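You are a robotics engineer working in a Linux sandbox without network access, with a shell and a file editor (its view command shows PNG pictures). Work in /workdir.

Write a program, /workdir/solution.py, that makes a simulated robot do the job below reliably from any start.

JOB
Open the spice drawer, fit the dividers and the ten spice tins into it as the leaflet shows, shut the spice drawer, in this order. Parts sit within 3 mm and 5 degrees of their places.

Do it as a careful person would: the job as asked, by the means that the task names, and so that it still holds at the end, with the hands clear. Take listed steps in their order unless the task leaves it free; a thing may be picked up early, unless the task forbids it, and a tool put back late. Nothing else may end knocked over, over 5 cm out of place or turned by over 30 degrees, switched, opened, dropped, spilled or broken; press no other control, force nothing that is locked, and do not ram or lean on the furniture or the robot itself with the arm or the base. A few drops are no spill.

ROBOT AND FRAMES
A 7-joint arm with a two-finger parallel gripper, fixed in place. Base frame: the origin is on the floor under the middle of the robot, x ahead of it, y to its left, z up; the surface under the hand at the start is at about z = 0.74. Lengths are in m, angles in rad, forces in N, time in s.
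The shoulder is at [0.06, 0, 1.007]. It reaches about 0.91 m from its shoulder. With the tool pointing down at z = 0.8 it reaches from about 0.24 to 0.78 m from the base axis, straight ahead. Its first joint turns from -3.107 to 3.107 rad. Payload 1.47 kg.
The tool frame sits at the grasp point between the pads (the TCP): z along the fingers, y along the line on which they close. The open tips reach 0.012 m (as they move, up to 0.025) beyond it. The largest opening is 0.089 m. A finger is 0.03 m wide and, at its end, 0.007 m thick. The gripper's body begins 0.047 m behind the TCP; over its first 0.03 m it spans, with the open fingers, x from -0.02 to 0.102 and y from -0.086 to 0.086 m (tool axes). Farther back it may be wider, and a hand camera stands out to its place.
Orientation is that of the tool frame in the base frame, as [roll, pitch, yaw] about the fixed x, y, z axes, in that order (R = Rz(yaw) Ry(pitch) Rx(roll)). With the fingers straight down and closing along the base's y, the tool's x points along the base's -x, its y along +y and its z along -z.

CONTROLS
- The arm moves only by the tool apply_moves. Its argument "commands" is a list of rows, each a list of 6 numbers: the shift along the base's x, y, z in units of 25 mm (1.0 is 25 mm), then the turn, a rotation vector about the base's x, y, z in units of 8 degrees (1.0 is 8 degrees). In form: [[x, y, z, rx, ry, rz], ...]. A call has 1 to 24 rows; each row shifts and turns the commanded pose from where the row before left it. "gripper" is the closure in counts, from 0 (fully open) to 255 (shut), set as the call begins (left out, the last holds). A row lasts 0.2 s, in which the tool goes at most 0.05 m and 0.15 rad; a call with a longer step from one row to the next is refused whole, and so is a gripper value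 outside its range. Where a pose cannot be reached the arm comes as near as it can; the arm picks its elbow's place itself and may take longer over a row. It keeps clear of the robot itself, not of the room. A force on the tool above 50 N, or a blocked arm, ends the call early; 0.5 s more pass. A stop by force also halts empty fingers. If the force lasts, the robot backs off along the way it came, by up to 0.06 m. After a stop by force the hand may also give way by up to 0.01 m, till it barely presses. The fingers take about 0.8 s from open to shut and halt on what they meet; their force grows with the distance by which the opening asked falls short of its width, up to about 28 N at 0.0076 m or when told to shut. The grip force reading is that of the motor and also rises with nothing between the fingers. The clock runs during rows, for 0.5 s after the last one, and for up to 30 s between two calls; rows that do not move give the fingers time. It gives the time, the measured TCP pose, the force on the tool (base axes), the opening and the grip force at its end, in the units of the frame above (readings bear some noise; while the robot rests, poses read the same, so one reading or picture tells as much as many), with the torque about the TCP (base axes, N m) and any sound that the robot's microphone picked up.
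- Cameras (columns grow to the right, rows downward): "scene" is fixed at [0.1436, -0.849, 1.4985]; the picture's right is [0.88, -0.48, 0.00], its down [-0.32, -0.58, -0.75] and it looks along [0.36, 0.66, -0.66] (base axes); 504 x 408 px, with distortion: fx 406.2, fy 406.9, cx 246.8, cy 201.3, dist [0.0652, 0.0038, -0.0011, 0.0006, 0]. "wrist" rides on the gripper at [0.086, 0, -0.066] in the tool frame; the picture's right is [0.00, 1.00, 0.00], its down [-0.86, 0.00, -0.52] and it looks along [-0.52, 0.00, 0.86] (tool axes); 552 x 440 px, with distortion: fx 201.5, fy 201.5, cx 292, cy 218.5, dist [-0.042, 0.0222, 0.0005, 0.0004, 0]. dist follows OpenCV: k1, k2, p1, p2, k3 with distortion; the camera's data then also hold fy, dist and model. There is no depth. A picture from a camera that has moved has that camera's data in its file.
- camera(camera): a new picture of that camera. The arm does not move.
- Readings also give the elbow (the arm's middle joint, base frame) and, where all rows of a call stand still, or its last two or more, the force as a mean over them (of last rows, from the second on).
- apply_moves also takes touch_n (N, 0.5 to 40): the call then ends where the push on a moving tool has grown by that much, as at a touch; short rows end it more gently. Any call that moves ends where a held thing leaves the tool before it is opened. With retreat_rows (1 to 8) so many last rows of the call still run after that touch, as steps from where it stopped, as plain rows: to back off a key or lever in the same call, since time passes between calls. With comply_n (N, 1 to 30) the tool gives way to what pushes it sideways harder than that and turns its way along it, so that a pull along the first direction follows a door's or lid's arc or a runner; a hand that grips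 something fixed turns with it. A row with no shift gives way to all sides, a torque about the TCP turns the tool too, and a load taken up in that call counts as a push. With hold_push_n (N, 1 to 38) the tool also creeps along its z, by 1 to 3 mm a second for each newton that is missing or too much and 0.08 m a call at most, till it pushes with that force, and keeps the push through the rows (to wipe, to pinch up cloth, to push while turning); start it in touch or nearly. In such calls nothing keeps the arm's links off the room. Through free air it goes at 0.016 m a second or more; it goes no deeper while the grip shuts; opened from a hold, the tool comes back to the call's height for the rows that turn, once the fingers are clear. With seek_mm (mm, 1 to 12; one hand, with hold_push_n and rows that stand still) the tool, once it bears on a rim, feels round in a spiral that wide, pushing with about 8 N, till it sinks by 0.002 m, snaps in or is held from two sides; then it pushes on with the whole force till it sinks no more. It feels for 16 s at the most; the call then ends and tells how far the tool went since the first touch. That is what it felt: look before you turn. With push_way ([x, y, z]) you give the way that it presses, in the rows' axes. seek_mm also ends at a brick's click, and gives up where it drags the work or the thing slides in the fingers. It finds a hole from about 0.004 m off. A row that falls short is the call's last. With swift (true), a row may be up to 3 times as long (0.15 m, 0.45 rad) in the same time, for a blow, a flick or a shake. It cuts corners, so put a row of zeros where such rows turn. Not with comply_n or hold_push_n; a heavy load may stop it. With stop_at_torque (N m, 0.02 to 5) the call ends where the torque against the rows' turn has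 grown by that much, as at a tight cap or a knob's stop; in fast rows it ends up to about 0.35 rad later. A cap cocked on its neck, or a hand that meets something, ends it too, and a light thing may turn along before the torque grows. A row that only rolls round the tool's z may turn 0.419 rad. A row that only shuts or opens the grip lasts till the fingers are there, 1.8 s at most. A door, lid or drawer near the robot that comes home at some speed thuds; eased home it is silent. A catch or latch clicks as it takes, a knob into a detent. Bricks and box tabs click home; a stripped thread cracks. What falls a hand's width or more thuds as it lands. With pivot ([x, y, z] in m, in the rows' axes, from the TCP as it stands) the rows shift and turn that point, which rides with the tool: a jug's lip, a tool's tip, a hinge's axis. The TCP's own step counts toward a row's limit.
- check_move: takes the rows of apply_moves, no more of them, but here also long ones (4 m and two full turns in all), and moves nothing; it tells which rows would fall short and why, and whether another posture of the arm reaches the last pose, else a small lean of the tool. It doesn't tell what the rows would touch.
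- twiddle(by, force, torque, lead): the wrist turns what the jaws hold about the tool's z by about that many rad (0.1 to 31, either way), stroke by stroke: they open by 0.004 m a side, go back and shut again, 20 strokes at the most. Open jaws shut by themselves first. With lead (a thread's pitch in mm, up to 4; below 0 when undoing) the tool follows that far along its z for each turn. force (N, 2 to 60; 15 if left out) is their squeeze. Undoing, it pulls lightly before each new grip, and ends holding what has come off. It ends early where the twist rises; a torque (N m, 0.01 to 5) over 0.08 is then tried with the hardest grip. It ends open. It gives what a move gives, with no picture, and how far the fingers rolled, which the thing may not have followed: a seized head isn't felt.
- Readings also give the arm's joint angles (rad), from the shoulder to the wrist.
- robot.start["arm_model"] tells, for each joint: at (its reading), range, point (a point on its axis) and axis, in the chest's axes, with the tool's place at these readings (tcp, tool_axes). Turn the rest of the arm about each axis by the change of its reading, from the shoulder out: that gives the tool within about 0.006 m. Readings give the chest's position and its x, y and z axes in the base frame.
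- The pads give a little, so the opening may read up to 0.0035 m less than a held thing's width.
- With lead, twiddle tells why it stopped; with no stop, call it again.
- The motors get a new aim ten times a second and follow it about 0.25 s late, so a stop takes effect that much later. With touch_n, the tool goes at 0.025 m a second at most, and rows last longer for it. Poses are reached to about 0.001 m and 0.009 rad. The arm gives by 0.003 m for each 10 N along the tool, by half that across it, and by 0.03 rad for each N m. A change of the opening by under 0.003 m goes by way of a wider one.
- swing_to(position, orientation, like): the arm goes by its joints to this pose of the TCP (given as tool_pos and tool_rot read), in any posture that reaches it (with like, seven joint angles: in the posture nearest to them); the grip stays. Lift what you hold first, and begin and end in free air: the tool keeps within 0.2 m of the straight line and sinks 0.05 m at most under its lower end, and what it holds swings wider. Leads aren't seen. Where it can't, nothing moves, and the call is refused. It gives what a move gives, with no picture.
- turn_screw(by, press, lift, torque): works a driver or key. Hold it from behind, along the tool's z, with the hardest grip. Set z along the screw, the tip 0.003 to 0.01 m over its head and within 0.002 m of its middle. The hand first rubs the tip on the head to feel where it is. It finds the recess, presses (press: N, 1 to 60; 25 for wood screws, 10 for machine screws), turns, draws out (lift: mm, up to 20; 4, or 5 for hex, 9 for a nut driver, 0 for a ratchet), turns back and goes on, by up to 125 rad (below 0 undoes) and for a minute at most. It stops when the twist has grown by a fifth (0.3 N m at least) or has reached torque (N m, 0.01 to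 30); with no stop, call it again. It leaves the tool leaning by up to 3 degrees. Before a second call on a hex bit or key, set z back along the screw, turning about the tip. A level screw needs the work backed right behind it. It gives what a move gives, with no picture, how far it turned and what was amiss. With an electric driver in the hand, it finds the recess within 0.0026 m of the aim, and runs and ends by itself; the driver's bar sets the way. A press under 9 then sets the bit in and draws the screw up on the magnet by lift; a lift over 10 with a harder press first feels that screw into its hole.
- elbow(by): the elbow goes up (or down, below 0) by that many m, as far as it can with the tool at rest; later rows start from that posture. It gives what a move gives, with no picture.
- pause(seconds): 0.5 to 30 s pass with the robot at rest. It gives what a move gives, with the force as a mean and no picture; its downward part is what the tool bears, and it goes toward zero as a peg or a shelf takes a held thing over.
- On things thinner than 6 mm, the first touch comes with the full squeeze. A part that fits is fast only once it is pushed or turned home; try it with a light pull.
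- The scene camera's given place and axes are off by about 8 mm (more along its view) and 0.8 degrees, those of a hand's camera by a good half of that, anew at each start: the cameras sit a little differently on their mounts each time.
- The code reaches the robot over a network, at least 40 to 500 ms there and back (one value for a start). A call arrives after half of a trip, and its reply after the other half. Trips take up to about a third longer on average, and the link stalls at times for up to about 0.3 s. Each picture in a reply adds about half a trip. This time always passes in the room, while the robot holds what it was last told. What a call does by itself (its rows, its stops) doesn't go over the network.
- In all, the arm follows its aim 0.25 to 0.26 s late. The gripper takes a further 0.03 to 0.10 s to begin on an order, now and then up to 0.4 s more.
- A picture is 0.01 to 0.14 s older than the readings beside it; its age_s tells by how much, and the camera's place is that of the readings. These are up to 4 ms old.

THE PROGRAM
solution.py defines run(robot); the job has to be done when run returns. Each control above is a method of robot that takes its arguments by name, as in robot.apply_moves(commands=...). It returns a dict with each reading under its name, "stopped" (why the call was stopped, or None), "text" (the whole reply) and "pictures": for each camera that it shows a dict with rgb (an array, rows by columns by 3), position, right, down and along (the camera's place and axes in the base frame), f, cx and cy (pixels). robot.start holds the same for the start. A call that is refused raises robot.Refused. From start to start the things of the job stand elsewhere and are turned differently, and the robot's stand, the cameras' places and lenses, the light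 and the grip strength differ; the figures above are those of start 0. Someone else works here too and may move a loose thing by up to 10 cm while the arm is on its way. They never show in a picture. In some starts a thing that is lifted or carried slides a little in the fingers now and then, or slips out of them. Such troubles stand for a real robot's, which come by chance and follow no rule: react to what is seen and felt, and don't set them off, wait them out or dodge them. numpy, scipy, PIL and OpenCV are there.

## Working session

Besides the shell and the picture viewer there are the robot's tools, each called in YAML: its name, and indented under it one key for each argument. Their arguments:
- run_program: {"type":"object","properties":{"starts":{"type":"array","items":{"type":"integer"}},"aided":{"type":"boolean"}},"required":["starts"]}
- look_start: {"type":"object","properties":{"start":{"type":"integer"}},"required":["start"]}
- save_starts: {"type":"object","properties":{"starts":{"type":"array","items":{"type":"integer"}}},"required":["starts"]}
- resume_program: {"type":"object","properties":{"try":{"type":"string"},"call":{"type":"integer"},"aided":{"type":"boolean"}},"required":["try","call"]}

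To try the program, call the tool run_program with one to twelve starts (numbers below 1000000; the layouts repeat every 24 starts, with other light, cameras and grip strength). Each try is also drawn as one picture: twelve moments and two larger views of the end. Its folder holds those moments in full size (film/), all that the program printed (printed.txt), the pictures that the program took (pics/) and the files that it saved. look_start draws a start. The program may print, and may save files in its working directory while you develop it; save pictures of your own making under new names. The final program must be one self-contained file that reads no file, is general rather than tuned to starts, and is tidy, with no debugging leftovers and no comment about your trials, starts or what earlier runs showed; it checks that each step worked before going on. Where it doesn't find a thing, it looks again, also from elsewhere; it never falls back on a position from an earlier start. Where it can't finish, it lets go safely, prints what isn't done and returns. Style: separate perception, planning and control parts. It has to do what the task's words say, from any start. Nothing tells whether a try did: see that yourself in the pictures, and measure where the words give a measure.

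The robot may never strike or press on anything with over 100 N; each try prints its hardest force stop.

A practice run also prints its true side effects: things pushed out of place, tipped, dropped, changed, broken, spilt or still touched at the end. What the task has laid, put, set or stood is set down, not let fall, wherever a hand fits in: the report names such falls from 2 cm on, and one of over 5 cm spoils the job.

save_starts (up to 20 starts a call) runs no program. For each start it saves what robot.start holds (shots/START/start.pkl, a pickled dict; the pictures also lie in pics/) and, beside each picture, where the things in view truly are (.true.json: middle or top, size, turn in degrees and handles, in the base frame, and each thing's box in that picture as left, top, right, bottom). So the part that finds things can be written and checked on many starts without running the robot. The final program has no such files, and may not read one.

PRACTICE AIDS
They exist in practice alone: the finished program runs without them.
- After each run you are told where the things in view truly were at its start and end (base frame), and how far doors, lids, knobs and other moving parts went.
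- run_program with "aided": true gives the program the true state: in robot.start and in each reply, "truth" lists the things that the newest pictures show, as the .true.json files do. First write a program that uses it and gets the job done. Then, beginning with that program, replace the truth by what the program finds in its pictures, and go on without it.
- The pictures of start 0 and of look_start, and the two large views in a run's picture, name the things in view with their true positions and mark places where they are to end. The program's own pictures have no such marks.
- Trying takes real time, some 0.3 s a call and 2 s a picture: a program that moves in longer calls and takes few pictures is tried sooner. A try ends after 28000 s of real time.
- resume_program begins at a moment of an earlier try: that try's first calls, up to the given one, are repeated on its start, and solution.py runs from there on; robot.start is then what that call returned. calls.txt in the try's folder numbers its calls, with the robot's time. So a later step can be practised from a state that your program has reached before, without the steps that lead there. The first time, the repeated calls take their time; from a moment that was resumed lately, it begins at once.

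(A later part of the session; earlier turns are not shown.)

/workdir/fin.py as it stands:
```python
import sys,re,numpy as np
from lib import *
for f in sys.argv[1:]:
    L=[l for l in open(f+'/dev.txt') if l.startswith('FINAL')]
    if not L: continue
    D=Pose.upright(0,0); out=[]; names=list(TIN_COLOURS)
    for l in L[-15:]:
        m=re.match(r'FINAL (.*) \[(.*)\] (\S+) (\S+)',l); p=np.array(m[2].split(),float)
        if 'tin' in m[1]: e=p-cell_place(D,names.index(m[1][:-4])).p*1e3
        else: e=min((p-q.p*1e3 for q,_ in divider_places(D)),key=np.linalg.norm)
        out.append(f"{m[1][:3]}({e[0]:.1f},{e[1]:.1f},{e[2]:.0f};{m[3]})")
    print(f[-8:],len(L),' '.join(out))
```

run_program:
  starts: [132,133,134,135,136,137,138,139,140,141,142,143]
  aided: true

```text
start 132: the program ran to its end; ended at 769 s after 414 calls; force stops 0; side effects: none; picture: runs/017_start132/film.png
truly, at the start (base frame, m): spice drawer middle [0.648, 0.08, 0.781], slid to 0.0 (shut 0.0, open 0.175); long divider middle [0.509, 0.495, 0.768], turned 9.0 degrees; short divider middle [0.516, 0.454, 0.768], turned 9.0 degrees; short divider middle [0.523, 0.412, 0.768], turned 9.0 degrees; short divider middle [0.529, 0.371, 0.768], turned 9.0 degrees; short divider middle [0.536, 0.329, 0.768], turned 9.0 degrees; paprika tin middle [0.379, -0.284, 0.77], turned -63.0 degrees; basil tin middle [0.435, -0.44, 0.77], turned -34.0 degrees; salt tin middle [0.409, -0.023, 0.77], turned 68.0 degrees; sumac tin middle [0.521, 0.017, 0.77], turned 91.0 degrees; curry tin middle [0.498, 0.16, 0.77], turned -156.0 degrees; poppy seed tin middle [0.585, -0.159, 0.77], turned 148.0 degrees; turmeric tin middle [0.502, -0.122, 0.77], turned 120.0 degrees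; pepper tin middle [0.632, -0.335, 0.77], turned -49.0 degrees; mint tin middle [0.372, -0.131, 0.77], turned -136.0 degrees; cinnamon tin middle [0.406, -0.363, 0.77], turned 93.0 degrees
truly, at the end (base frame, m): spice drawer middle [0.648, 0.08, 0.781], slid to 0.0 (shut 0.0, open 0.175); divider rack middle [0.523, 0.411, 0.75], turned -81.0 degrees; leaflet middle [0.803, 0.499, 0.873], turned -89.0 degrees
truly, parts that move: spice drawer slides from 0 (shut) to 175 (open) mm: 0 at the start, 0 to 175 on the way, 0 at the end
Done: look over the table
Done: clear the drawer's way
Done: open the drawer
Done: fit the dividers
Done: fit the tins
Done: shut the drawer
Done: put the rack back
calls 414

start 133: the program ran to its end; ended at 818 s after 378 calls; force stops 0; side effects: none; picture: runs/017_start133/film.png
truly, at the start (base frame, m): spice drawer middle [0.598, 0.13, 0.781], slid to 0.0 (shut 0.0, open 0.175); long divider middle [0.456, 0.521, 0.768], turned -3.0 degrees; short divider middle [0.455, 0.479, 0.768], turned -3.0 degrees; short divider middle [0.453, 0.437, 0.768], turned -3.0 degrees; short divider middle [0.451, 0.395, 0.768], turned -3.0 degrees; short divider middle [0.449, 0.353, 0.768], turned -3.0 degrees; paprika tin middle [0.32, -0.045, 0.77], turned -49.0 degrees; basil tin middle [0.475, -0.059, 0.77], turned 167.0 degrees; salt tin middle [0.286, -0.133, 0.77], turned 57.0 degrees; sumac tin middle [0.465, 0.178, 0.77], turned -160.0 degrees; curry tin middle [0.352, 0.229, 0.77], turned 170.0 degrees; poppy seed tin middle [0.554, -0.239, 0.77], turned -102.0 degrees; turmeric tin middle [0.351, -0.247, 0.77], turned -41.0 degrees; pepper tin middle [0.401, -0.466, 0.77], turned -111.0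 degrees; mint tin middle [0.41, -0.381, 0.77], turned 166.0 degrees; cinnamon tin middle [0.374, 0.152, 0.77], turned 85.0 degrees
truly, at the end (base frame, m): spice drawer middle [0.598, 0.13, 0.781], slid to 0.0 (shut 0.0, open 0.175); divider rack middle [0.453, 0.437, 0.75], turned -93.0 degrees; leaflet middle [0.808, 0.554, 0.873], turned -87.0 degrees
truly, parts that move: spice drawer slides from 0 (shut) to 175 (open) mm: 0 at the start, 0 to 175 on the way, 0 at the end
Done: look over the table
Done: clear the drawer's way
Done: open the drawer
Done: fit the dividers
Done: fit the tins
Done: shut the drawer
Done: put the rack back
calls 378

start 134: the program ran to its end; ended at 844 s after 482 calls; force stops 0; side effects: none; picture: runs/017_start134/film.png
truly, at the start (base frame, m): spice drawer middle [0.472, 0.444, 0.781], slid to 0.0 (shut 0.0, open 0.175); long divider middle [0.038, 0.665, 0.768], turned 38.0 degrees; short divider middle [0.064, 0.632, 0.768], turned 38.0 degrees; short divider middle [0.09, 0.599, 0.768], turned 38.0 degrees; short divider middle [0.116, 0.566, 0.768], turned 38.0 degrees; short divider middle [0.142, 0.533, 0.768], turned 38.0 degrees; paprika tin middle [0.317, 0.351, 0.77], turned 163.0 degrees; basil tin middle [0.541, 0.235, 0.77], turned -82.0 degrees; salt tin middle [0.47, 0.15, 0.77], turned 3.0 degrees; sumac tin middle [0.582, 0.14, 0.77], turned -84.0 degrees; curry tin middle [0.664, 0.276, 0.77], turned 47.0 degrees; poppy seed tin middle [0.625, 0.211, 0.77], turned -64.0 degrees; turmeric tin middle [0.787, 0.211, 0.77], turned 91.0 degrees; pepper tin middle [0.375, 0.244, 0.77], turned -65.0 degrees; mint tin middle [0.548, 0.006, 0.77], turned 124.0 degrees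; cinnamon tin middle [0.37, 0.136, 0.77], turned -77.0 degrees
truly, at the end (base frame, m): spice drawer middle [0.472, 0.444, 0.781], slid to -0.0 (shut 0.0, open 0.175); divider rack middle [0.09, 0.599, 0.75], turned -52.0 degrees; leaflet middle [0.285, 0.871, 0.873], turned -46.0 degrees
truly, parts that move: spice drawer slides from 0 (shut) to 175 (open) mm: 0 at the start, 0 to 175 on the way, -0 at the end
Done: look over the table
Done: clear the drawer's way
Done: open the drawer
Done: fit the dividers
Done: fit the tins
Done: shut the drawer
Done: put the rack back
calls 482

start 135: the program ran to its end; ended at 765 s after 399 calls; force stops 0; side effects: none; picture: runs/017_start135/film.png
truly, at the start (base frame, m): spice drawer middle [0.648, -0.02, 0.781], slid to 0.0 (shut 0.0, open 0.175); long divider middle [0.502, 0.394, 0.768], turned -13.0 degrees; short divider middle [0.493, 0.354, 0.768], turned -13.0 degrees; short divider middle [0.483, 0.313, 0.768], turned -13.0 degrees; short divider middle [0.474, 0.272, 0.768], turned -13.0 degrees; short divider middle [0.464, 0.231, 0.768], turned -13.0 degrees; paprika tin middle [0.459, -0.353, 0.77], turned -104.0 degrees; basil tin middle [0.497, -0.005, 0.77], turned -7.0 degrees; salt tin middle [0.506, -0.183, 0.77], turned 117.0 degrees; sumac tin middle [0.387, -0.066, 0.77], turned 84.0 degrees; curry tin middle [0.728, -0.266, 0.77], turned 169.0 degrees; poppy seed tin middle [0.572, -0.287, 0.77], turned -72.0 degrees; turmeric tin middle [0.651, -0.362, 0.77], turned -51.0 degrees; pepper tin middle [0.582, -0.555, 0.77], turned 128.0 degrees; mint tin middle [0.545, -0.419, 0.77], turned -76.0 degrees; cinnamon tin middle [0.364, -0.219, 0.77], turned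 -155.0 degrees
truly, at the end (base frame, m): spice drawer middle [0.648, -0.02, 0.781], slid to -0.0 (shut 0.0, open 0.175); divider rack middle [0.483, 0.313, 0.75], turned -103.0 degrees; leaflet middle [0.799, 0.408, 0.873], turned -89.0 degrees
truly, parts that move: spice drawer slides from 0 (shut) to 175 (open) mm: 0 at the start, 0 to 175 on the way, -0 at the end
Done: look over the table
Done: clear the drawer's way
Done: open the drawer
Done: fit the dividers
Done: fit the tins
Done: shut the drawer
Done: put the rack back
calls 399

start 136: the program ran to its end; ended at 788 s after 439 calls; force stops 0; side effects: none; picture: runs/017_start136/film.png
truly, at the start (base frame, m): spice drawer middle [0.698, 0.03, 0.781], slid to 0.0 (shut 0.0, open 0.175); long divider middle [0.542, 0.444, 0.768], turned 7.0 degrees; short divider middle [0.547, 0.402, 0.768], turned 7.0 degrees; short divider middle [0.552, 0.36, 0.768], turned 7.0 degrees; short divider middle [0.557, 0.319, 0.768], turned 7.0 degrees; short divider middle [0.562, 0.277, 0.768], turned 7.0 degrees; paprika tin middle [0.569, -0.06, 0.77], turned 93.0 degrees; basil tin middle [0.567, -0.31, 0.77], turned -159.0 degrees; salt tin middle [0.471, -0.078, 0.77], turned 113.0 degrees; sumac tin middle [0.62, -0.438, 0.77], turned -51.0 degrees; curry tin middle [0.411, 0.006, 0.77], turned 88.0 degrees; poppy seed tin middle [0.417, -0.159, 0.77], turned -162.0 degrees; turmeric tin middle [0.475, -0.37, 0.77], turned -55.0 degrees; pepper tin middle [0.648, -0.296, 0.77], turned -16.0 degrees; mint tin middle [0.829, -0.389, 0.77], turned -127.0 degrees; cinnamon tin middle [0.388, -0.347, 0.77], turned -63.0 degrees
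truly, at the end (base frame, m): spice drawer middle [0.698, 0.03, 0.781], slid to 0.0 (shut 0.0, open 0.175); divider rack middle [0.552, 0.36, 0.75], turned -83.0 degrees; leaflet middle [0.821, 0.454, 0.873], turned -87.0 degrees
truly, parts that move: spice drawer slides from 0 (shut) to 175 (open) mm: 0 at the start, 0 to 175 on the way, 0 at the end
Done: look over the table
Done: clear the drawer's way
Done: open the drawer
Done: fit the dividers
Done: fit the tins
Done: shut the drawer
Done: put the rack back
calls 439

start 137: the program ran to its end; ended at 903 s after 465 calls; force stops 0; side effects: none; picture: runs/017_start137/film.png
truly, at the start (base frame, m): spice drawer middle [0.698, -0.02, 0.781], slid to 0.0 (shut 0.0, open 0.175); long divider middle [0.561, 0.383, 0.768], turned 17.0 degrees; short divider middle [0.574, 0.343, 0.768], turned 17.0 degrees; short divider middle [0.586, 0.303, 0.768], turned 17.0 degrees; short divider middle [0.599, 0.263, 0.768], turned 17.0 degrees; short divider middle [0.611, 0.223, 0.768], turned 17.0 degrees; paprika tin middle [0.486, -0.374, 0.77], turned 29.0 degrees; basil tin middle [0.417, -0.085, 0.77], turned -63.0 degrees; salt tin middle [0.858, -0.304, 0.77], turned 149.0 degrees; sumac tin middle [0.553, 0.048, 0.77], turned -123.0 degrees; curry tin middle [0.604, -0.236, 0.77], turned -48.0 degrees; poppy seed tin middle [0.539, -0.064, 0.77], turned -65.0 degrees; turmeric tin middle [0.418, -0.58, 0.77], turned -101.0 degrees; pepper tin middle [0.597, -0.407, 0.77], turned 123.0 degrees; mint tin middle [0.525, -0.509, 0.77], turned 90.0 degrees; cinnamon tin middle [0.467, -0.214, 0.77], turned -100.0 degrees
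truly, at the end (base frame, m): spice drawer middle [0.698, -0.02, 0.781], slid to 0.0 (shut 0.0, open 0.175); divider rack middle [0.587, 0.3, 0.75], turned -73.0 degrees; leaflet middle [0.832, 0.416, 0.873], turned -89.0 degrees
truly, parts that move: spice drawer slides from 0 (shut) to 175 (open) mm: 0 at the start, 0 to 174.4 on the way, 0 at the end
Done: look over the table
Done: clear the drawer's way
Done: open the drawer
Done: fit the dividers
Done: fit the tins
Done: shut the drawer
Done: put the rack back
calls 465

start 138: the program ran to its end; ended at 940 s after 466 calls; force stops 0; side effects: none; picture: runs/017_start138/film.png
truly, at the start (base frame, m): spice drawer middle [0.648, -0.02, 0.781], slid to 0.0 (shut 0.0, open 0.175); long divider middle [0.496, 0.351, 0.768], turned -9.0 degrees; short divider middle [0.49, 0.31, 0.768], turned -9.0 degrees; short divider middle [0.483, 0.268, 0.768], turned -9.0 degrees; short divider middle [0.477, 0.227, 0.768], turned -9.0 degrees; short divider middle [0.47, 0.185, 0.768], turned -9.0 degrees; paprika tin middle [0.352, -0.461, 0.77], turned 4.0 degrees; basil tin middle [0.502, -0.213, 0.77], turned -101.0 degrees; salt tin middle [0.409, 0.095, 0.77], turned -123.0 degrees; sumac tin middle [0.37, -0.264, 0.77], turned -151.0 degrees; curry tin middle [0.483, 0.018, 0.77], turned -179.0 degrees; poppy seed tin middle [0.711, -0.339, 0.77], turned 150.0 degrees; turmeric tin middle [0.617, -0.504, 0.77], turned 151.0 degrees; pepper tin middle [0.463, -0.511, 0.77], turned 4.0 degrees; mint tin middle [0.511, -0.411, 0.77], turned -163.0 degrees; cinnamon tin middle [0.607, -0.392, 0.77], turned 34.0 degrees
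truly, at the end (base frame, m): spice drawer middle [0.648, -0.02, 0.781], slid to 0.0 (shut 0.0, open 0.175); divider rack middle [0.482, 0.268, 0.75], turned -99.0 degrees; leaflet middle [0.804, 0.416, 0.873], turned -87.0 degrees
truly, parts that move: spice drawer slides from 0 (shut) to 175 (open) mm: 0 at the start, 0 to 175 on the way, 0 at the end
Done: look over the table
Done: clear the drawer's way
Done: open the drawer
Done: fit the dividers
Done: fit the tins
Done: shut the drawer
Done: put the rack back
calls 466

start 139: the program ran to its end; ended at 696 s after 367 calls; force stops 0; side effects: none; picture: runs/017_start139/film.png
truly, at the start (base frame, m): spice drawer middle [0.472, 0.515, 0.781], slid to 0.0 (shut 0.0, open 0.175); long divider middle [0.097, 0.634, 0.768], turned 20.0 degrees; short divider middle [0.112, 0.595, 0.768], turned 20.0 degrees; short divider middle [0.126, 0.555, 0.768], turned 20.0 degrees; short divider middle [0.14, 0.516, 0.768], turned 20.0 degrees; short divider middle [0.155, 0.476, 0.768], turned 20.0 degrees; paprika tin middle [0.473, 0.27, 0.77], turned 56.0 degrees; basil tin middle [0.583, -0.025, 0.77], turned -74.0 degrees; salt tin middle [0.798, 0.267, 0.77], turned -132.0 degrees; sumac tin middle [0.543, 0.21, 0.77], turned 24.0 degrees; curry tin middle [0.396, 0.154, 0.77], turned 63.0 degrees; poppy seed tin middle [0.7, 0.3, 0.77], turned 68.0 degrees; turmeric tin middle [0.7, -0.005, 0.77], turned -87.0 degrees; pepper tin middle [0.697, 0.165, 0.77], turned 39.0 degrees; mint tin middle [0.656, 0.074, 0.77], turned -160.0 degrees; cinnamon tin middle [0.596, 0.137, 0.77], turned 86.0 degrees
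truly, at the end (base frame, m): spice drawer middle [0.472, 0.515, 0.781], slid to 0.0 (shut 0.0, open 0.175); divider rack middle [0.126, 0.555, 0.75], turned -70.0 degrees
truly, parts that move: spice drawer slides from 0 (shut) to 175 (open) mm: 0 at the start, 0 to 175 on the way, 0 at the end
Done: look over the table
Done: clear the drawer's way
Done: open the drawer
Done: fit the dividers
Done: fit the tins
Done: shut the drawer
Done: put the rack back
calls 367

start 140: the program ran to its end; ended at 1225 s after 627 calls; force stops 0; side effects: none; picture: runs/017_start140/film.png
truly, at the start (base frame, m): spice drawer middle [0.648, 0.03, 0.781], slid to 0.0 (shut 0.0, open 0.175); long divider middle [0.501, 0.354, 0.768], turned 4.0 degrees; short divider middle [0.504, 0.312, 0.768], turned 4.0 degrees; short divider middle [0.507, 0.27, 0.768], turned 4.0 degrees; short divider middle [0.51, 0.228, 0.768], turned 4.0 degrees; short divider middle [0.513, 0.186, 0.768], turned 4.0 degrees; paprika tin middle [0.534, -0.4, 0.77], turned 83.0 degrees; basil tin middle [0.45, -0.078, 0.77], turned -138.0 degrees; salt tin middle [0.353, -0.206, 0.77], turned -37.0 degrees; sumac tin middle [0.556, -0.249, 0.77], turned 40.0 degrees; curry tin middle [0.525, -0.52, 0.77], turned -147.0 degrees; poppy seed tin middle [0.396, -0.43, 0.77], turned -10.0 degrees; turmeric tin middle [0.446, -0.264, 0.77], turned 68.0 degrees; pepper tin middle [0.362, -0.01, 0.77], turned -67.0 degrees; mint tin middle [0.791, -0.283, 0.77], turned 178.0 degrees; cinnamon tin middle [0.565, -0.159, 0.77], turned 123.0 degrees
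truly, at the end (base frame, m): spice drawer middle [0.648, 0.03, 0.781], slid to 0.0 (shut 0.0, open 0.175); divider rack middle [0.501, 0.267, 0.75], turned -86.0 degrees; leaflet middle [0.841, 0.462, 0.873], turned -90.0 degrees
truly, parts that move: spice drawer slides from 0 (shut) to 175 (open) mm: 0 at the start, 0 to 175 on the way, 0 at the end
Done: look over the table
Done: clear the drawer's way
Done: open the drawer
Done: fit the dividers
Done: fit the tins
Done: shut the drawer
Done: put the rack back
calls 627

start 141: the program ran to its end; ended at 689 s after 199 calls; force stops 0; side effects: none; picture: runs/017_start141/film.png
truly, at the start (base frame, m): spice drawer middle [0.648, 0.08, 0.781], slid to 0.0 (shut 0.0, open 0.175); long divider middle [0.527, 0.465, 0.768], turned -25.0 degrees; short divider middle [0.51, 0.427, 0.768], turned -25.0 degrees; short divider middle [0.492, 0.389, 0.768], turned -25.0 degrees; short divider middle [0.474, 0.351, 0.768], turned -25.0 degrees; short divider middle [0.457, 0.313, 0.768], turned -25.0 degrees; paprika tin middle [0.461, -0.048, 0.77], turned 161.0 degrees; basil tin middle [0.462, 0.035, 0.77], turned 172.0 degrees; salt tin middle [0.424, -0.15, 0.77], turned 45.0 degrees; sumac tin middle [0.442, -0.233, 0.77], turned -104.0 degrees; curry tin middle [0.585, -0.429, 0.77], turned 59.0 degrees; poppy seed tin middle [0.504, -0.148, 0.77], turned 44.0 degrees; turmeric tin middle [0.37, -0.335, 0.77], turned -141.0 degrees; pepper tin middle [0.403, -0.444, 0.77], turned 35.0 degrees; mint tin middle [0.536, -0.298, 0.77], turned 48.0 degrees; cinnamon tin middle [0.608, -0.186, 0.77], turned 56.0 degrees
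truly, at the end (base frame, m): spice drawer middle [0.648, 0.08, 0.781], slid to 0.0 (shut 0.0, open 0.175); long divider middle [0.527, 0.465, 0.768], turned -25.0 degrees; short divider middle [0.51, 0.427, 0.768], turned -25.0 degrees; short divider middle [0.492, 0.389, 0.768], turned -25.0 degrees; short divider middle [0.474, 0.351, 0.768], turned -25.0 degrees; short divider middle [0.457, 0.313, 0.768], turned -25.0 degrees; paprika tin middle [0.461, -0.048, 0.77], turned 161.0 degrees; basil tin middle [0.462, 0.035, 0.77], turned 172.0 degrees; salt tin middle [0.424, -0.15, 0.77], turned 45.0 degrees; sumac tin middle [0.442, -0.233, 0.77], turned -104.0 degrees; poppy seed tin middle [0.504, -0.148, 0.77], turned 44.0 degrees; turmeric tin middle [0.37, -0.335, 0.77], turned -141.0 degrees; pepper tin middle [0.403, -0.444, 0.77], turned 35.0 degrees; mint tin middle [0.536, -0.298, 0.77], turned 48.0 degrees; cinnamon tin middle [0.608, -0.186, 0.77], turned 56.0 degrees; divider rack middle [0.492, 0.389, 0.75], turned -115.0 degrees
truly, parts that move: spice drawer slides from 0 (shut) to 175 (open) mm: 0 at the start, 0 to 0 on the way, 0 at the end
Stopped: the cinnamon tin was not found. Not done: look over the table; clear the drawer's way; open the drawer; fit the dividers; fit the tins; shut the drawer; put the rack back
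calls 199

start 142: the program ran to its end; ended at 567 s after 178 calls; force stops 0; side effects: none; picture: runs/017_start142/film.png
truly, at the start (base frame, m): spice drawer middle [0.648, 0.08, 0.781], slid to 0.0 (shut 0.0, open 0.175); long divider middle [0.485, 0.528, 0.768], turned -4.0 degrees; short divider middle [0.482, 0.486, 0.768], turned -4.0 degrees; short divider middle [0.479, 0.444, 0.768], turned -4.0 degrees; short divider middle [0.477, 0.402, 0.768], turned -4.0 degrees; short divider middle [0.474, 0.36, 0.768], turned -4.0 degrees; paprika tin middle [0.542, -0.451, 0.77], turned 34.0 degrees; basil tin middle [0.682, -0.207, 0.77], turned 97.0 degrees; salt tin middle [0.409, -0.353, 0.77], turned 158.0 degrees; sumac tin middle [0.518, -0.151, 0.77], turned 132.0 degrees; curry tin middle [0.38, -0.052, 0.77], turned 116.0 degrees; poppy seed tin middle [0.541, -0.228, 0.77], turned 105.0 degrees; turmeric tin middle [0.321, -0.308, 0.77], turned 62.0 degrees; pepper tin middle [0.43, -0.261, 0.77], turned 68.0 degrees; mint tin middle [0.545, -0.33, 0.77], turned -120.0 degrees; cinnamon tin middle [0.393, -0.456, 0.77], turned -66.0 degrees
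truly, at the end (base frame, m): spice drawer middle [0.648, 0.08, 0.781], slid to 0.0 (shut 0.0, open 0.175); long divider middle [0.484, 0.528, 0.768], turned -4.0 degrees; short divider middle [0.482, 0.486, 0.768], turned -4.0 degrees; short divider middle [0.479, 0.444, 0.768], turned -4.0 degrees; paprika tin middle [0.542, -0.451, 0.77], turned 34.0 degrees; salt tin middle [0.409, -0.353, 0.77], turned 158.0 degrees; sumac tin middle [0.518, -0.151, 0.77], turned 132.0 degrees; poppy seed tin middle [0.541, -0.228, 0.77], turned 105.0 degrees; turmeric tin middle [0.321, -0.308, 0.77], turned 62.0 degrees; pepper tin middle [0.43, -0.261, 0.77], turned 68.0 degrees; mint tin middle [0.545, -0.33, 0.77], turned -120.0 degrees; cinnamon tin middle [0.393, -0.456, 0.77], turned -66.0 degrees
truly, parts that move: spice drawer slides from 0 (shut) to 175 (open) mm: 0 at the start, 0 to 0 on the way, 0 at the end
Done: look over the table
Stopped: the curry tin was not found. Not done: clear the drawer's way; open the drawer; fit the dividers; fit the tins; shut the drawer; put the rack back
calls 178

start 143: the program ran to its end; ended at 957 s after 462 calls; force stops 0; side effects: none; picture: runs/017_start143/film.png
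truly, at the start (base frame, m): spice drawer middle [0.648, -0.07, 0.781], slid to 0.0 (shut 0.0, open 0.175); long divider middle [0.49, 0.321, 0.768], turned 4.0 degrees; short divider middle [0.493, 0.279, 0.768], turned 4.0 degrees; short divider middle [0.496, 0.238, 0.768], turned 4.0 degrees; short divider middle [0.499, 0.196, 0.768], turned 4.0 degrees; short divider middle [0.502, 0.154, 0.768], turned 4.0 degrees; paprika tin middle [0.559, -0.273, 0.77], turned 176.0 degrees; basil tin middle [0.395, -0.016, 0.77], turned 88.0 degrees; salt tin middle [0.575, -0.433, 0.77], turned -26.0 degrees; sumac tin middle [0.339, -0.466, 0.77], turned -165.0 degrees; curry tin middle [0.402, -0.548, 0.77], turned -132.0 degrees; poppy seed tin middle [0.428, -0.171, 0.77], turned -37.0 degrees; turmeric tin middle [0.577, -0.349, 0.77], turned 52.0 degrees; pepper tin middle [0.361, -0.347, 0.77], turned -12.0 degrees; mint tin middle [0.746, -0.442, 0.77], turned -86.0 degrees; cinnamon tin middle [0.454, -0.335, 0.77], turned -112.0 degrees
truly, at the end (base frame, m): spice drawer middle [0.648, -0.07, 0.781], slid to 0.0 (shut 0.0, open 0.175); divider rack middle [0.496, 0.235, 0.75], turned -86.0 degrees; leaflet middle [0.804, 0.365, 0.873], turned -88.0 degrees
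truly, parts that move: spice drawer slides from 0 (shut) to 175 (open) mm: 0 at the start, 0 to 173.9 on the way, 0 at the end
Done: look over the table
Done: clear the drawer's way
Done: open the drawer
Done: fit the dividers
Done: fit the tins
Done: shut the drawer
Done: put the rack back
calls 462
```

```bash
cd /workdir && python fin.py runs/017*; for s in 141 142; do echo == $s; grep -v "^ *#" runs/017_start$s/dev.txt | cut -c1-330 | head -32; done
```

```text
start132 15 lon(-0.1,0.1,0;0) sho(0.0,-0.2,0;0) sho(0.0,1.0,0;0) sho(-0.1,0.2,0;0) sho(-0.2,0.4,0;0) pap(-0.2,0.7,0;0) bas(-1.2,0.9,0;0) sal(-0.3,0.1,0;0) sum(-0.4,-0.7,0;0) cur(-0.6,-0.5,0;0) pop(0.3,-0.2,0;0) tur(0.2,0.0,0;0) pep(-0.8,0.2,0;0) min(0.0,0.4,0;0) cin(-0.0,-0.4,0;0)
start133 15 lon(0.2,-0.1,0;0) sho(0.2,-0.4,0;0) sho(0.2,-0.2,0;0) sho(0.2,-0.0,0;0) sho(0.1,0.2,0;0) pap(-0.1,1.5,0;0) bas(0.9,-0.3,0;0) sal(0.9,0.9,0;0) sum(0.9,-0.9,0;0) cur(-1.2,-0.7,0;0) pop(-0.5,-0.5,0;0) tur(-0.5,1.7,0;0) pep(0.5,0.9,0;0) min(0.5,-0.9,0;0) cin(0.3,1.3,0;0)
start134 15 lon(1.2,-0.9,0;0) sho(0.5,-0.3,0;0) sho(1.2,-0.4,0;0) sho(0.5,-0.6,0;0) sho(0.5,0.0,0;0) pap(0.8,0.1,0;0) bas(0.8,0.7,0;0) sal(1.4,0.5,0;0) sum(2.2,0.4,0;0) cur(0.8,-0.5,0;0) pop(1.0,0.8,0;0) tur(0.2,0.7,0;0) pep(0.2,-0.2,0;0) min(1.0,-0.3,0;0) cin(0.2,-0.5,0;0)
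start135 15 lon(0.3,-0.1,0;0) sho(0.4,-0.4,0;0) sho(0.3,-0.2,0;0) sho(0.2,-0.0,0;0) sho(0.2,0.2,0;0) pap(0.2,0.5,0;0) bas(1.2,-0.3,0;0) sal(-0.9,0.9,0;0) sum(0.9,1.1,0;0) cur(0.8,-0.7,0;0) pop(0.8,1.6,0;0) tur(-0.3,-0.2,0;0) pep(0.5,-1.0,0;0) min(0.5,0.2,0;0) cin(-0.7,-0.6,0;0)
start136 15 lon(2.0,0.1,0;0) sho(2.0,-0.2,0;0) sho(1.0,0.0,0;0) sho(1.9,0.2,0;0) sho(1.9,0.4,0;0) pap(0.8,-0.3,0;0) bas(0.8,0.9,0;0) sal(0.8,0.1,0;0) sum(0.7,1.3,0;0) cur(0.7,1.5,0;0) pop(1.3,-0.3,0;0) tur(2.2,0.9,0;0) pep(1.2,0.1,0;0) min(1.2,-0.7,0;0) cin(1.2,0.5,0;0)
start137 15 lon(1.2,0.9,0;0) sho(1.2,0.6,0;0) sho(1.2,0.8,0;0) sho(1.2,1.0,0;0) sho(1.1,1.2,0;0) pap(1.1,1.4,0;0) bas(1.9,-0.4,0;0) sal(0.9,-0.2,0;0) sum(0.8,1.0,0;0) cur(0.8,0.2,0;0) pop(-0.5,1.5,0;0) tur(-0.5,0.7,0;0) pep(1.5,0.9,0;0) min(0.3,0.1,0;0) cin(0.3,0.3,0;0)
start138 15 lon(0.5,-0.1,0;0) sho(0.6,0.6,0;0) sho(0.5,0.8,0;0) sho(0.4,1.0,0;0) sho(1.3,0.2,0;0) pap(0.4,-0.6,0;0) bas(0.3,0.6,0;0) sal(0.2,-0.2,0;0) sum(-0.8,1.0,0;0) cur(0.1,0.2,0;0) pop(1.0,-0.5,0;0) tur(0.8,-0.3,0;0) pep(0.8,0.9,0;0) min(0.7,-0.9,0;0) cin(0.5,-0.7,0;0)
start139 15 lon(0.9,0.2,0;0) sho(0.9,0.1,0;0) sho(0.9,0.6,0;0) sho(0.1,0.5,0;0) sho(0.8,0.3,0;0) pap(-0.2,0.5,0;0) bas(0.4,-1.1,0;0) sal(0.4,-0.5,0;0) sum(-0.2,-0.7,0;0) cur(1.1,-0.1,0;0) pop(1.3,-0.2,0;0) tur(1.3,0.3,0;0) pep(-0.2,-0.5,0;0) min(0.5,0.8,0;0) cin(-0.2,0.6,0;0)
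start140 15 lon(1.1,0.2,0;0) sho(1.3,-0.1,0;0) sho(1.2,0.1,0;0) sho(2.1,0.3,0;0) sho(1.0,0.5,0;0) pap(-0.9,0.8,0;0) bas(0.9,0.9,0;0) sal(0.8,-0.9,0;0) sum(-0.2,-0.7,0;0) cur(-0.3,-0.5,0;0) pop(0.5,-0.2,0;0) tur(0.5,1.0,0;0) pep(1.3,-1.8,0;0) min(0.2,0.4,0;0) cin(0.2,-0.4,0;0)
start143 15 lon(1.3,-0.1,0;0) sho(0.4,-0.4,0;0) sho(0.4,0.8,0;0) sho(0.3,-0.0,0;0) sho(0.2,0.2,0;0) pap(1.2,0.5,0;0) bas(0.2,-1.3,0;0) sal(1.1,-1.1,0;0) sum(0.1,-0.9,0;0) cur(-0.1,0.3,0;0) pop(-0.2,-0.5,0;0) tur(0.7,-0.3,0;0) pep(0.5,-0.1,0;0) min(1.5,0.1,0;0) cin(1.5,-0.7,0;0)
== 141
> survey  #0
  > find_cabinet  #0
    = search_cabinet P[588.2  46.4   0. ]y3.0 0.84 (4.3s)
    > go_home  #0
    = search_cabinet P[564.1  66.2   0. ]y1.5 0.78 (0.4s)
    = calibrate P[556.6  70.3   0. ]y-0.2 slide 0.0 sup 0.72 cam [ 4.5 -1.8  8.1  2.7 -2.6 -7.1] true [([[0.556, 0.08, 0.798]], 0.0)] (0.9s)
  > read_leaflet  #8
    > refine_cabinet  #10
      = calibrate P[556.5  70.2   0. ]y0.0 slide 0.0 sup 0.74 cam [  3.9  -1.8   8.2   3.2  -1.3 -10.1] true [([[0.556, 0.08, 0.798]], 0.0)] (0.8s)
    > spot_rack . #10
      = locate_rack P[492.3 379.1   0. ]y-24.5 0.74 (2.6s)
    < spot_rack True
    = read_plan ['paprika', 'basil', 'salt', 'sumac', 'curry', 'poppy seed', 'turmeric', 'pepper', 'mint', 'cinnamon'] (4.7s)
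  > refine_cabinet  #16
    = calibrate P[556.5  70.2   0. ]y0.0 slide 0.0 sup 0.58 cam [ 4.2 -1.8  8.1  3.3 -1.9 -9.9] true [([[0.556, 0.08, 0.798]], 0.0)] (1.5s)
  > find_tins [paprika,basil,salt,sumac] [.,.,.] #16
    = locate_tins mint err[0.9 9.5 0. ] paprika err[-9.  -0.2  0. ] pepper err[-5.8  5.8  0. ] basil err[-9.3  0.7  0. ] curry err[-6.   5.1  0. ] (2.0s)
    = locate_tins mint err[0.9 9.5 0. ] paprika err[-9.  -0.2  0. ] pepper err[-5.8  5.8  0. ] basil err[-8.8  0.3  0. ] curry err[-6.   5.1  0. ] (2.5s)
    = locate_tins pepper err[-5.1  5.9  0. ] mint err[0.9 9.5 0. ] sumac err[-6.4  6.   0. ] turmeric err[-6.1  6.5  0. ] (3.7s)
    = locate_tins pepper err[-5.1  5.9  0. ] turmeric err[-6.1  6.5  0. ] sumac err[0.6 9.  0. ] (4.1s)
    = locate_tins pepper err[-5.1  5.9  0. ] turmeric err[-6.1  6.5  0. ] sumac err[0.6 9.  0. ] (5.2s)
    > find_tin cinnamon . #29
      = locate_tins  (1.2s)
      = locate_fallen_tin False P[ 598.8 -185.2  781. ]y-0.2 axis [ -3.6 -18.3  98.2] err[-9.2  0.8 11. ] true [(56.0, 0, [0.74, 0.8])] (9.7s)
      = locate_tins  (1.4s)
      = locate_fallen_tin False P[ 608.9 -184.2  782.5]y18.8 axis [ -0.  -0. 100.] err[ 0.9  1.8 12.5] true [(56.0, 0, [0.74, 0.8])] (9.7s)
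      = locate_tins  (1.4s)
      = locate_fallen_tin False P[ 605.2 -184.2  781.2]y5.3 axis [ 11.9 -11.5  98.6] err[-2.8  1.8 11.2] true [(56.0, 0, [0.74, 0.8])] (9.5s)
      = locate_tins cinnamon err[0.5 9.5 0. ] (1.1s)
      = locate_tins  (1.0s)
      = locate_fallen_tin False P[ 608.8 -183.2  781.7]y-0.3 axis [ -0.3 -13.3  99.1] err[ 0.8  2.8 11.7] true [(56.0, 0, [0.74, 0.8])] (9.6s)
      = locate_tins  (1.4s)
== 142
> survey  #0
  > find_cabinet  #0
    = search_cabinet P[553.  68.   0.]y0.0 0.89 (4.3s)
    > go_home  #0
    = search_cabinet P[553.  76.   0.]y0.0 0.93 (0.4s)
    = calibrate P[555.6  80.7   0. ]y-0.2 slide 0.0 sup 0.81 cam [  4.3  -0.8  -6.6  -2.8 -12.6  -5.1] true [([[0.556, 0.08, 0.798]], 0.0)] (0.9s)
  > read_leaflet  #8
    > refine_cabinet  #10
      = calibrate P[555.6  80.6   0. ]y-0.2 slide 0.0 sup 0.82 cam [  4.3  -0.8  -6.6  -2.7 -12.4  -6. ] true [([[0.556, 0.08, 0.798]], 0.0)] (0.8s)
    > spot_rack . #10
      = locate_rack P[479.4 444.5   0. ]y-3.7 0.76 (2.5s)
    < spot_rack True
    = read_plan ['paprika', 'basil', 'salt', 'sumac', 'curry', 'poppy seed', 'turmeric', 'pepper', 'mint', 'cinnamon'] (4.8s)
  > refine_cabinet  #16
    = calibrate P[555.7  80.6   0. ]y0.1 slide 0.0 sup 0.81 cam [ 3.  -1.  -6.1 -3.4 -9.5 -7.5] true [([[0.556, 0.08, 0.798]], 0.0)] (1.4s)
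  > find_tins [paprika,basil,salt,sumac] [.,.,.] #16
    = locate_tins salt err[-0.6 -0.1  0. ] mint err[0.3 0.7 0. ] turmeric err[-0.8  0.   0. ] paprika err[0.2 1.  0. ] curry err[-1.1  1.1  0. ] cinnamon err[-0.4  0.1  0. ] basil err[0.5 1.9 0. ] sumac err[0.4 0.  0. ] poppy seed err[0.2 1.4 0. ] pepper err[-0.5  0.7  0. ] (2.0s)
> make_way  #16
  = plan_rack_place P[479.4 444.5   0. ]y-3.7 (0.1s)
  = tins_to_move ['curry'] (0.4s)
  > park_tin curry #16
    > take_tin curry . #16
      > spot_tin curry 0.1500 #17
        = locate_tins curry err[-0.8  0.4  0. ] (0.3s)
      < spot_tin True
      > take P[379.2 -51.6 799.2]y-9.1 0.0460 0.0640 #18
      < take True
    < take_tin P[ 0.6  1.  29.5]y180.0
    > lay_tin_aside curry P[ 0.6  1.  29.5]y180.0 #21
      = plan_parking P[ 375.7 -128.5  799.5]y-22.3 lean [ 0.1  0.1 -0. ] axis [ -0.   0. 100.] (0.1s)
      > set_tin_down curry P[ 375.7 -128.5  799.5]y-22.3 P[ 0.6  1.  29.5]y180.0 0.7400 #22
      < set_tin_down False
```

```bash
cd /workdir && sed -n 372,450p src/b_see.py; cat st.py
```

```text
    return value if fit.support > 0.55 and fit.count > (110 if max(slide, value) > TRAVEL / 2 else 45) else None


def table_colour(views, cabinet, slide):
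    plane = Plane(cabinet.at_height(TABLE_Z), (TABLE_X[0] + 0.03, 0.15), (TABLE_Y[0] + 0.03, TABLE_Y[1] - 0.03), 0.01)
    solids = furniture_solids(cabinet, slide)
    return np.median(np.vstack([view.colours(plane.points)[view.sees(plane.points, solids)] for view in views]), 0)


# ======================================================================================
# Perception: tins
# ======================================================================================

def colour_miss(colour, name):
    """How unlike a tin's lid a relative colour is; shade and a white sheen count for little."""
    colour, lid = np.asarray(colour, float), np.array(TIN_COLOURS[name])
    basis = np.column_stack([0.16 * lid, 0.07 * np.array(TIN_COLOURS["salt"])])
    covariance = basis @ basis.T + 0.03 ** 2 * np.eye(3)
    miss = colour - lid
    return np.sqrt(np.einsum("...i,ij,...j", miss, np.linalg.inv(covariance), miss))


def lid_colour(views, top, white, solids=()):
    points = top + disc(0.75 * TIN_RADIUS)
    samples = np.vstack([view.colours(points)[view.sees(points, solids)] for view in views])
    return np.median(samples, 0) / white if len(samples) > 8 else np.full(3, 9.0)


def search_lids(views, plane, solids):
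    """Round outlines of a lid's size on a plane, as (score, middle)."""
    rim, angles = circle(TIN_RADIUS - 0.0005, 72)
    total, weight = 0.0, 0.0
    for view in views:
        directions, seen = plane.edge_field(view, solids, 0.012)
        sight = view.eye - plane.points
        sharpness = np.abs(sight[..., 2]) / (sight ** 2).sum(-1) ** 1.5
        sharpness *= plane.mean_over(seen, rim) > 0.6
        total += sharpness * plane.agreement(directions, rim, angles)
        weight += sharpness * plane.mean_over(seen, rim)
    return plane.peaks(total / (weight + 0.2), 0.02, 0.45)[:30]


def tin_outline(eye):
    """What the eye sees of a tin's two rims and of its sides, in the tin's frame."""
    rim, angles = circle(TIN_RADIUS - 0.0005)
    tangents = np.column_stack([-np.sin(angles), np.cos(angles), 0 * angles])
    facing = rim @ eye > 1.5 * TIN_RADIUS ** 2
    parts = []
    for end in (TIN_HEIGHT / 2 - 0.0004, 0.0004 - TIN_HEIGHT / 2):
        shown = facing | (eye[2] / end > 1)
        parts.append((rim[shown] + end * Z, tangents[shown]))
    if facing.any():
        seam = TIN_HEIGHT / 2 - LID_HEIGHT
        parts.append(lines(rod_outline((0, 0, 0.004 - TIN_HEIGHT / 2), (0, 0, seam - 0.003), BODY_RADIUS, eye)
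                           + rod_outline((0, 0, seam + 0.001), (0, 0, TIN_HEIGHT / 2 - 0.002), TIN_RADIUS - 0.0002, eye), 0.003))
    return tuple(np.vstack(part) for part in zip(*parts))


def locate_tins(views, plane, names, white, solids):
    """The poses of those named tins whose lids lie on the plane."""
    tins, costs = [], []
    for score, top in search_lids(views, plane, solids):
        near = sorted((view for view in views if view.sees(top[None], solids)[0]), key=lambda view: np.linalg.norm(view.eye - top))[:2]
        if near:
            others = [tin_solid(other) for other in tins if np.linalg.norm(other.p - top) < 0.15]
            pose, fit = fit_pose(near, Pose.upright(*(top - TIN_HEIGHT / 2 * Z)), tin_outline, (0.004, 0.004, 0, 0, 0, 0),
                                 (4, 3, 2), solids + others)
            if fit.support > 0.5 and score + fit.support > 1.25 and all(np.linalg.norm(pose.p - other.p) > 0.042 for other in tins):
                colour = lid_colour(near, pose.p + TIN_HEIGHT / 2 * Z, white, solids)
                tins.append(pose)
                costs.append([colour_miss(colour, name) + 4 * max(1.6 - score - fit.support, 0) for name in TIN_COLOURS])
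    if not tins:
        return {}
    costs, all_names = np.array(costs), list(TIN_COLOURS)
    return {all_names[j]: tins[i] for i, j in zip(*linear_sum_assignment(np.minimum(costs, 8)))
            if costs[i, j] < 6.5 and all_names[j] in names}


# ======================================================================================
from rec import *
import ast, os, sys
def unplain(x):
    if isinstance(x, list): return [unplain(v) for v in x]
    if isinstance(x, tuple) and x and x[0] == 'Stray': return Stray(unplain(x[1]), x[2])
    if isinstance(x, tuple) and x and x[0] == 'Pose': return Pose(np.array(x[1]), np.array(x[2]))
    if isinstance(x, tuple) and x and x[0] == 'array': return np.array(x[1])
    if isinstance(x, dict): return {k: unplain(v) for k, v in x.items()}
    return x
def states(run): return sorted(int(f[6:-4]) for f in os.listdir(f'runs/{run}') if f.startswith('state_'))
def state(run,n=None):
    n=max(k for k in states(run) if n is None or k<=n)
    st=unplain(ast.literal_eval(open(f'runs/{run}/state_{n}.txt').read())); st['w']=World(**{k:v for k,v in st['world'].items() if k in World.__dataclass_fields__}); cam=Camera(); cam.error=st['error']; st['cam']=cam
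    return st
def views(R,st,idx):
    out=[]
    for i in idx:
        w=next(R[j][2]['width'] for j in range(i,-1,-1) if 'width' in R[j][2])
        out.append(View(R[i][2]['pictures']['wrist'],st['cam'],st['on_tool'],w))
    return out
def cams(R,after=0): return [i for i in range(after,len(R)) if R[i][0]=='camera' and 'wrist' in R[i][2]['pictures']]
def crop(v,p,r=90,s=2):
    u=np.round(v.project(p)).astype(int); im=cv2.copyMakeBorder(bgr(v),r,r,r,r,cv2.BORDER_CONSTANT)
    u=np.clip(u,0,[im.shape[1]-2*r-1,im.shape[0]-2*r-1])
    return cv2.resize(im[u[1]:u[1]+2*r,u[0]:u[0]+2*r],None,fx=s,fy=s,interpolation=cv2.INTER_CUBIC)
```

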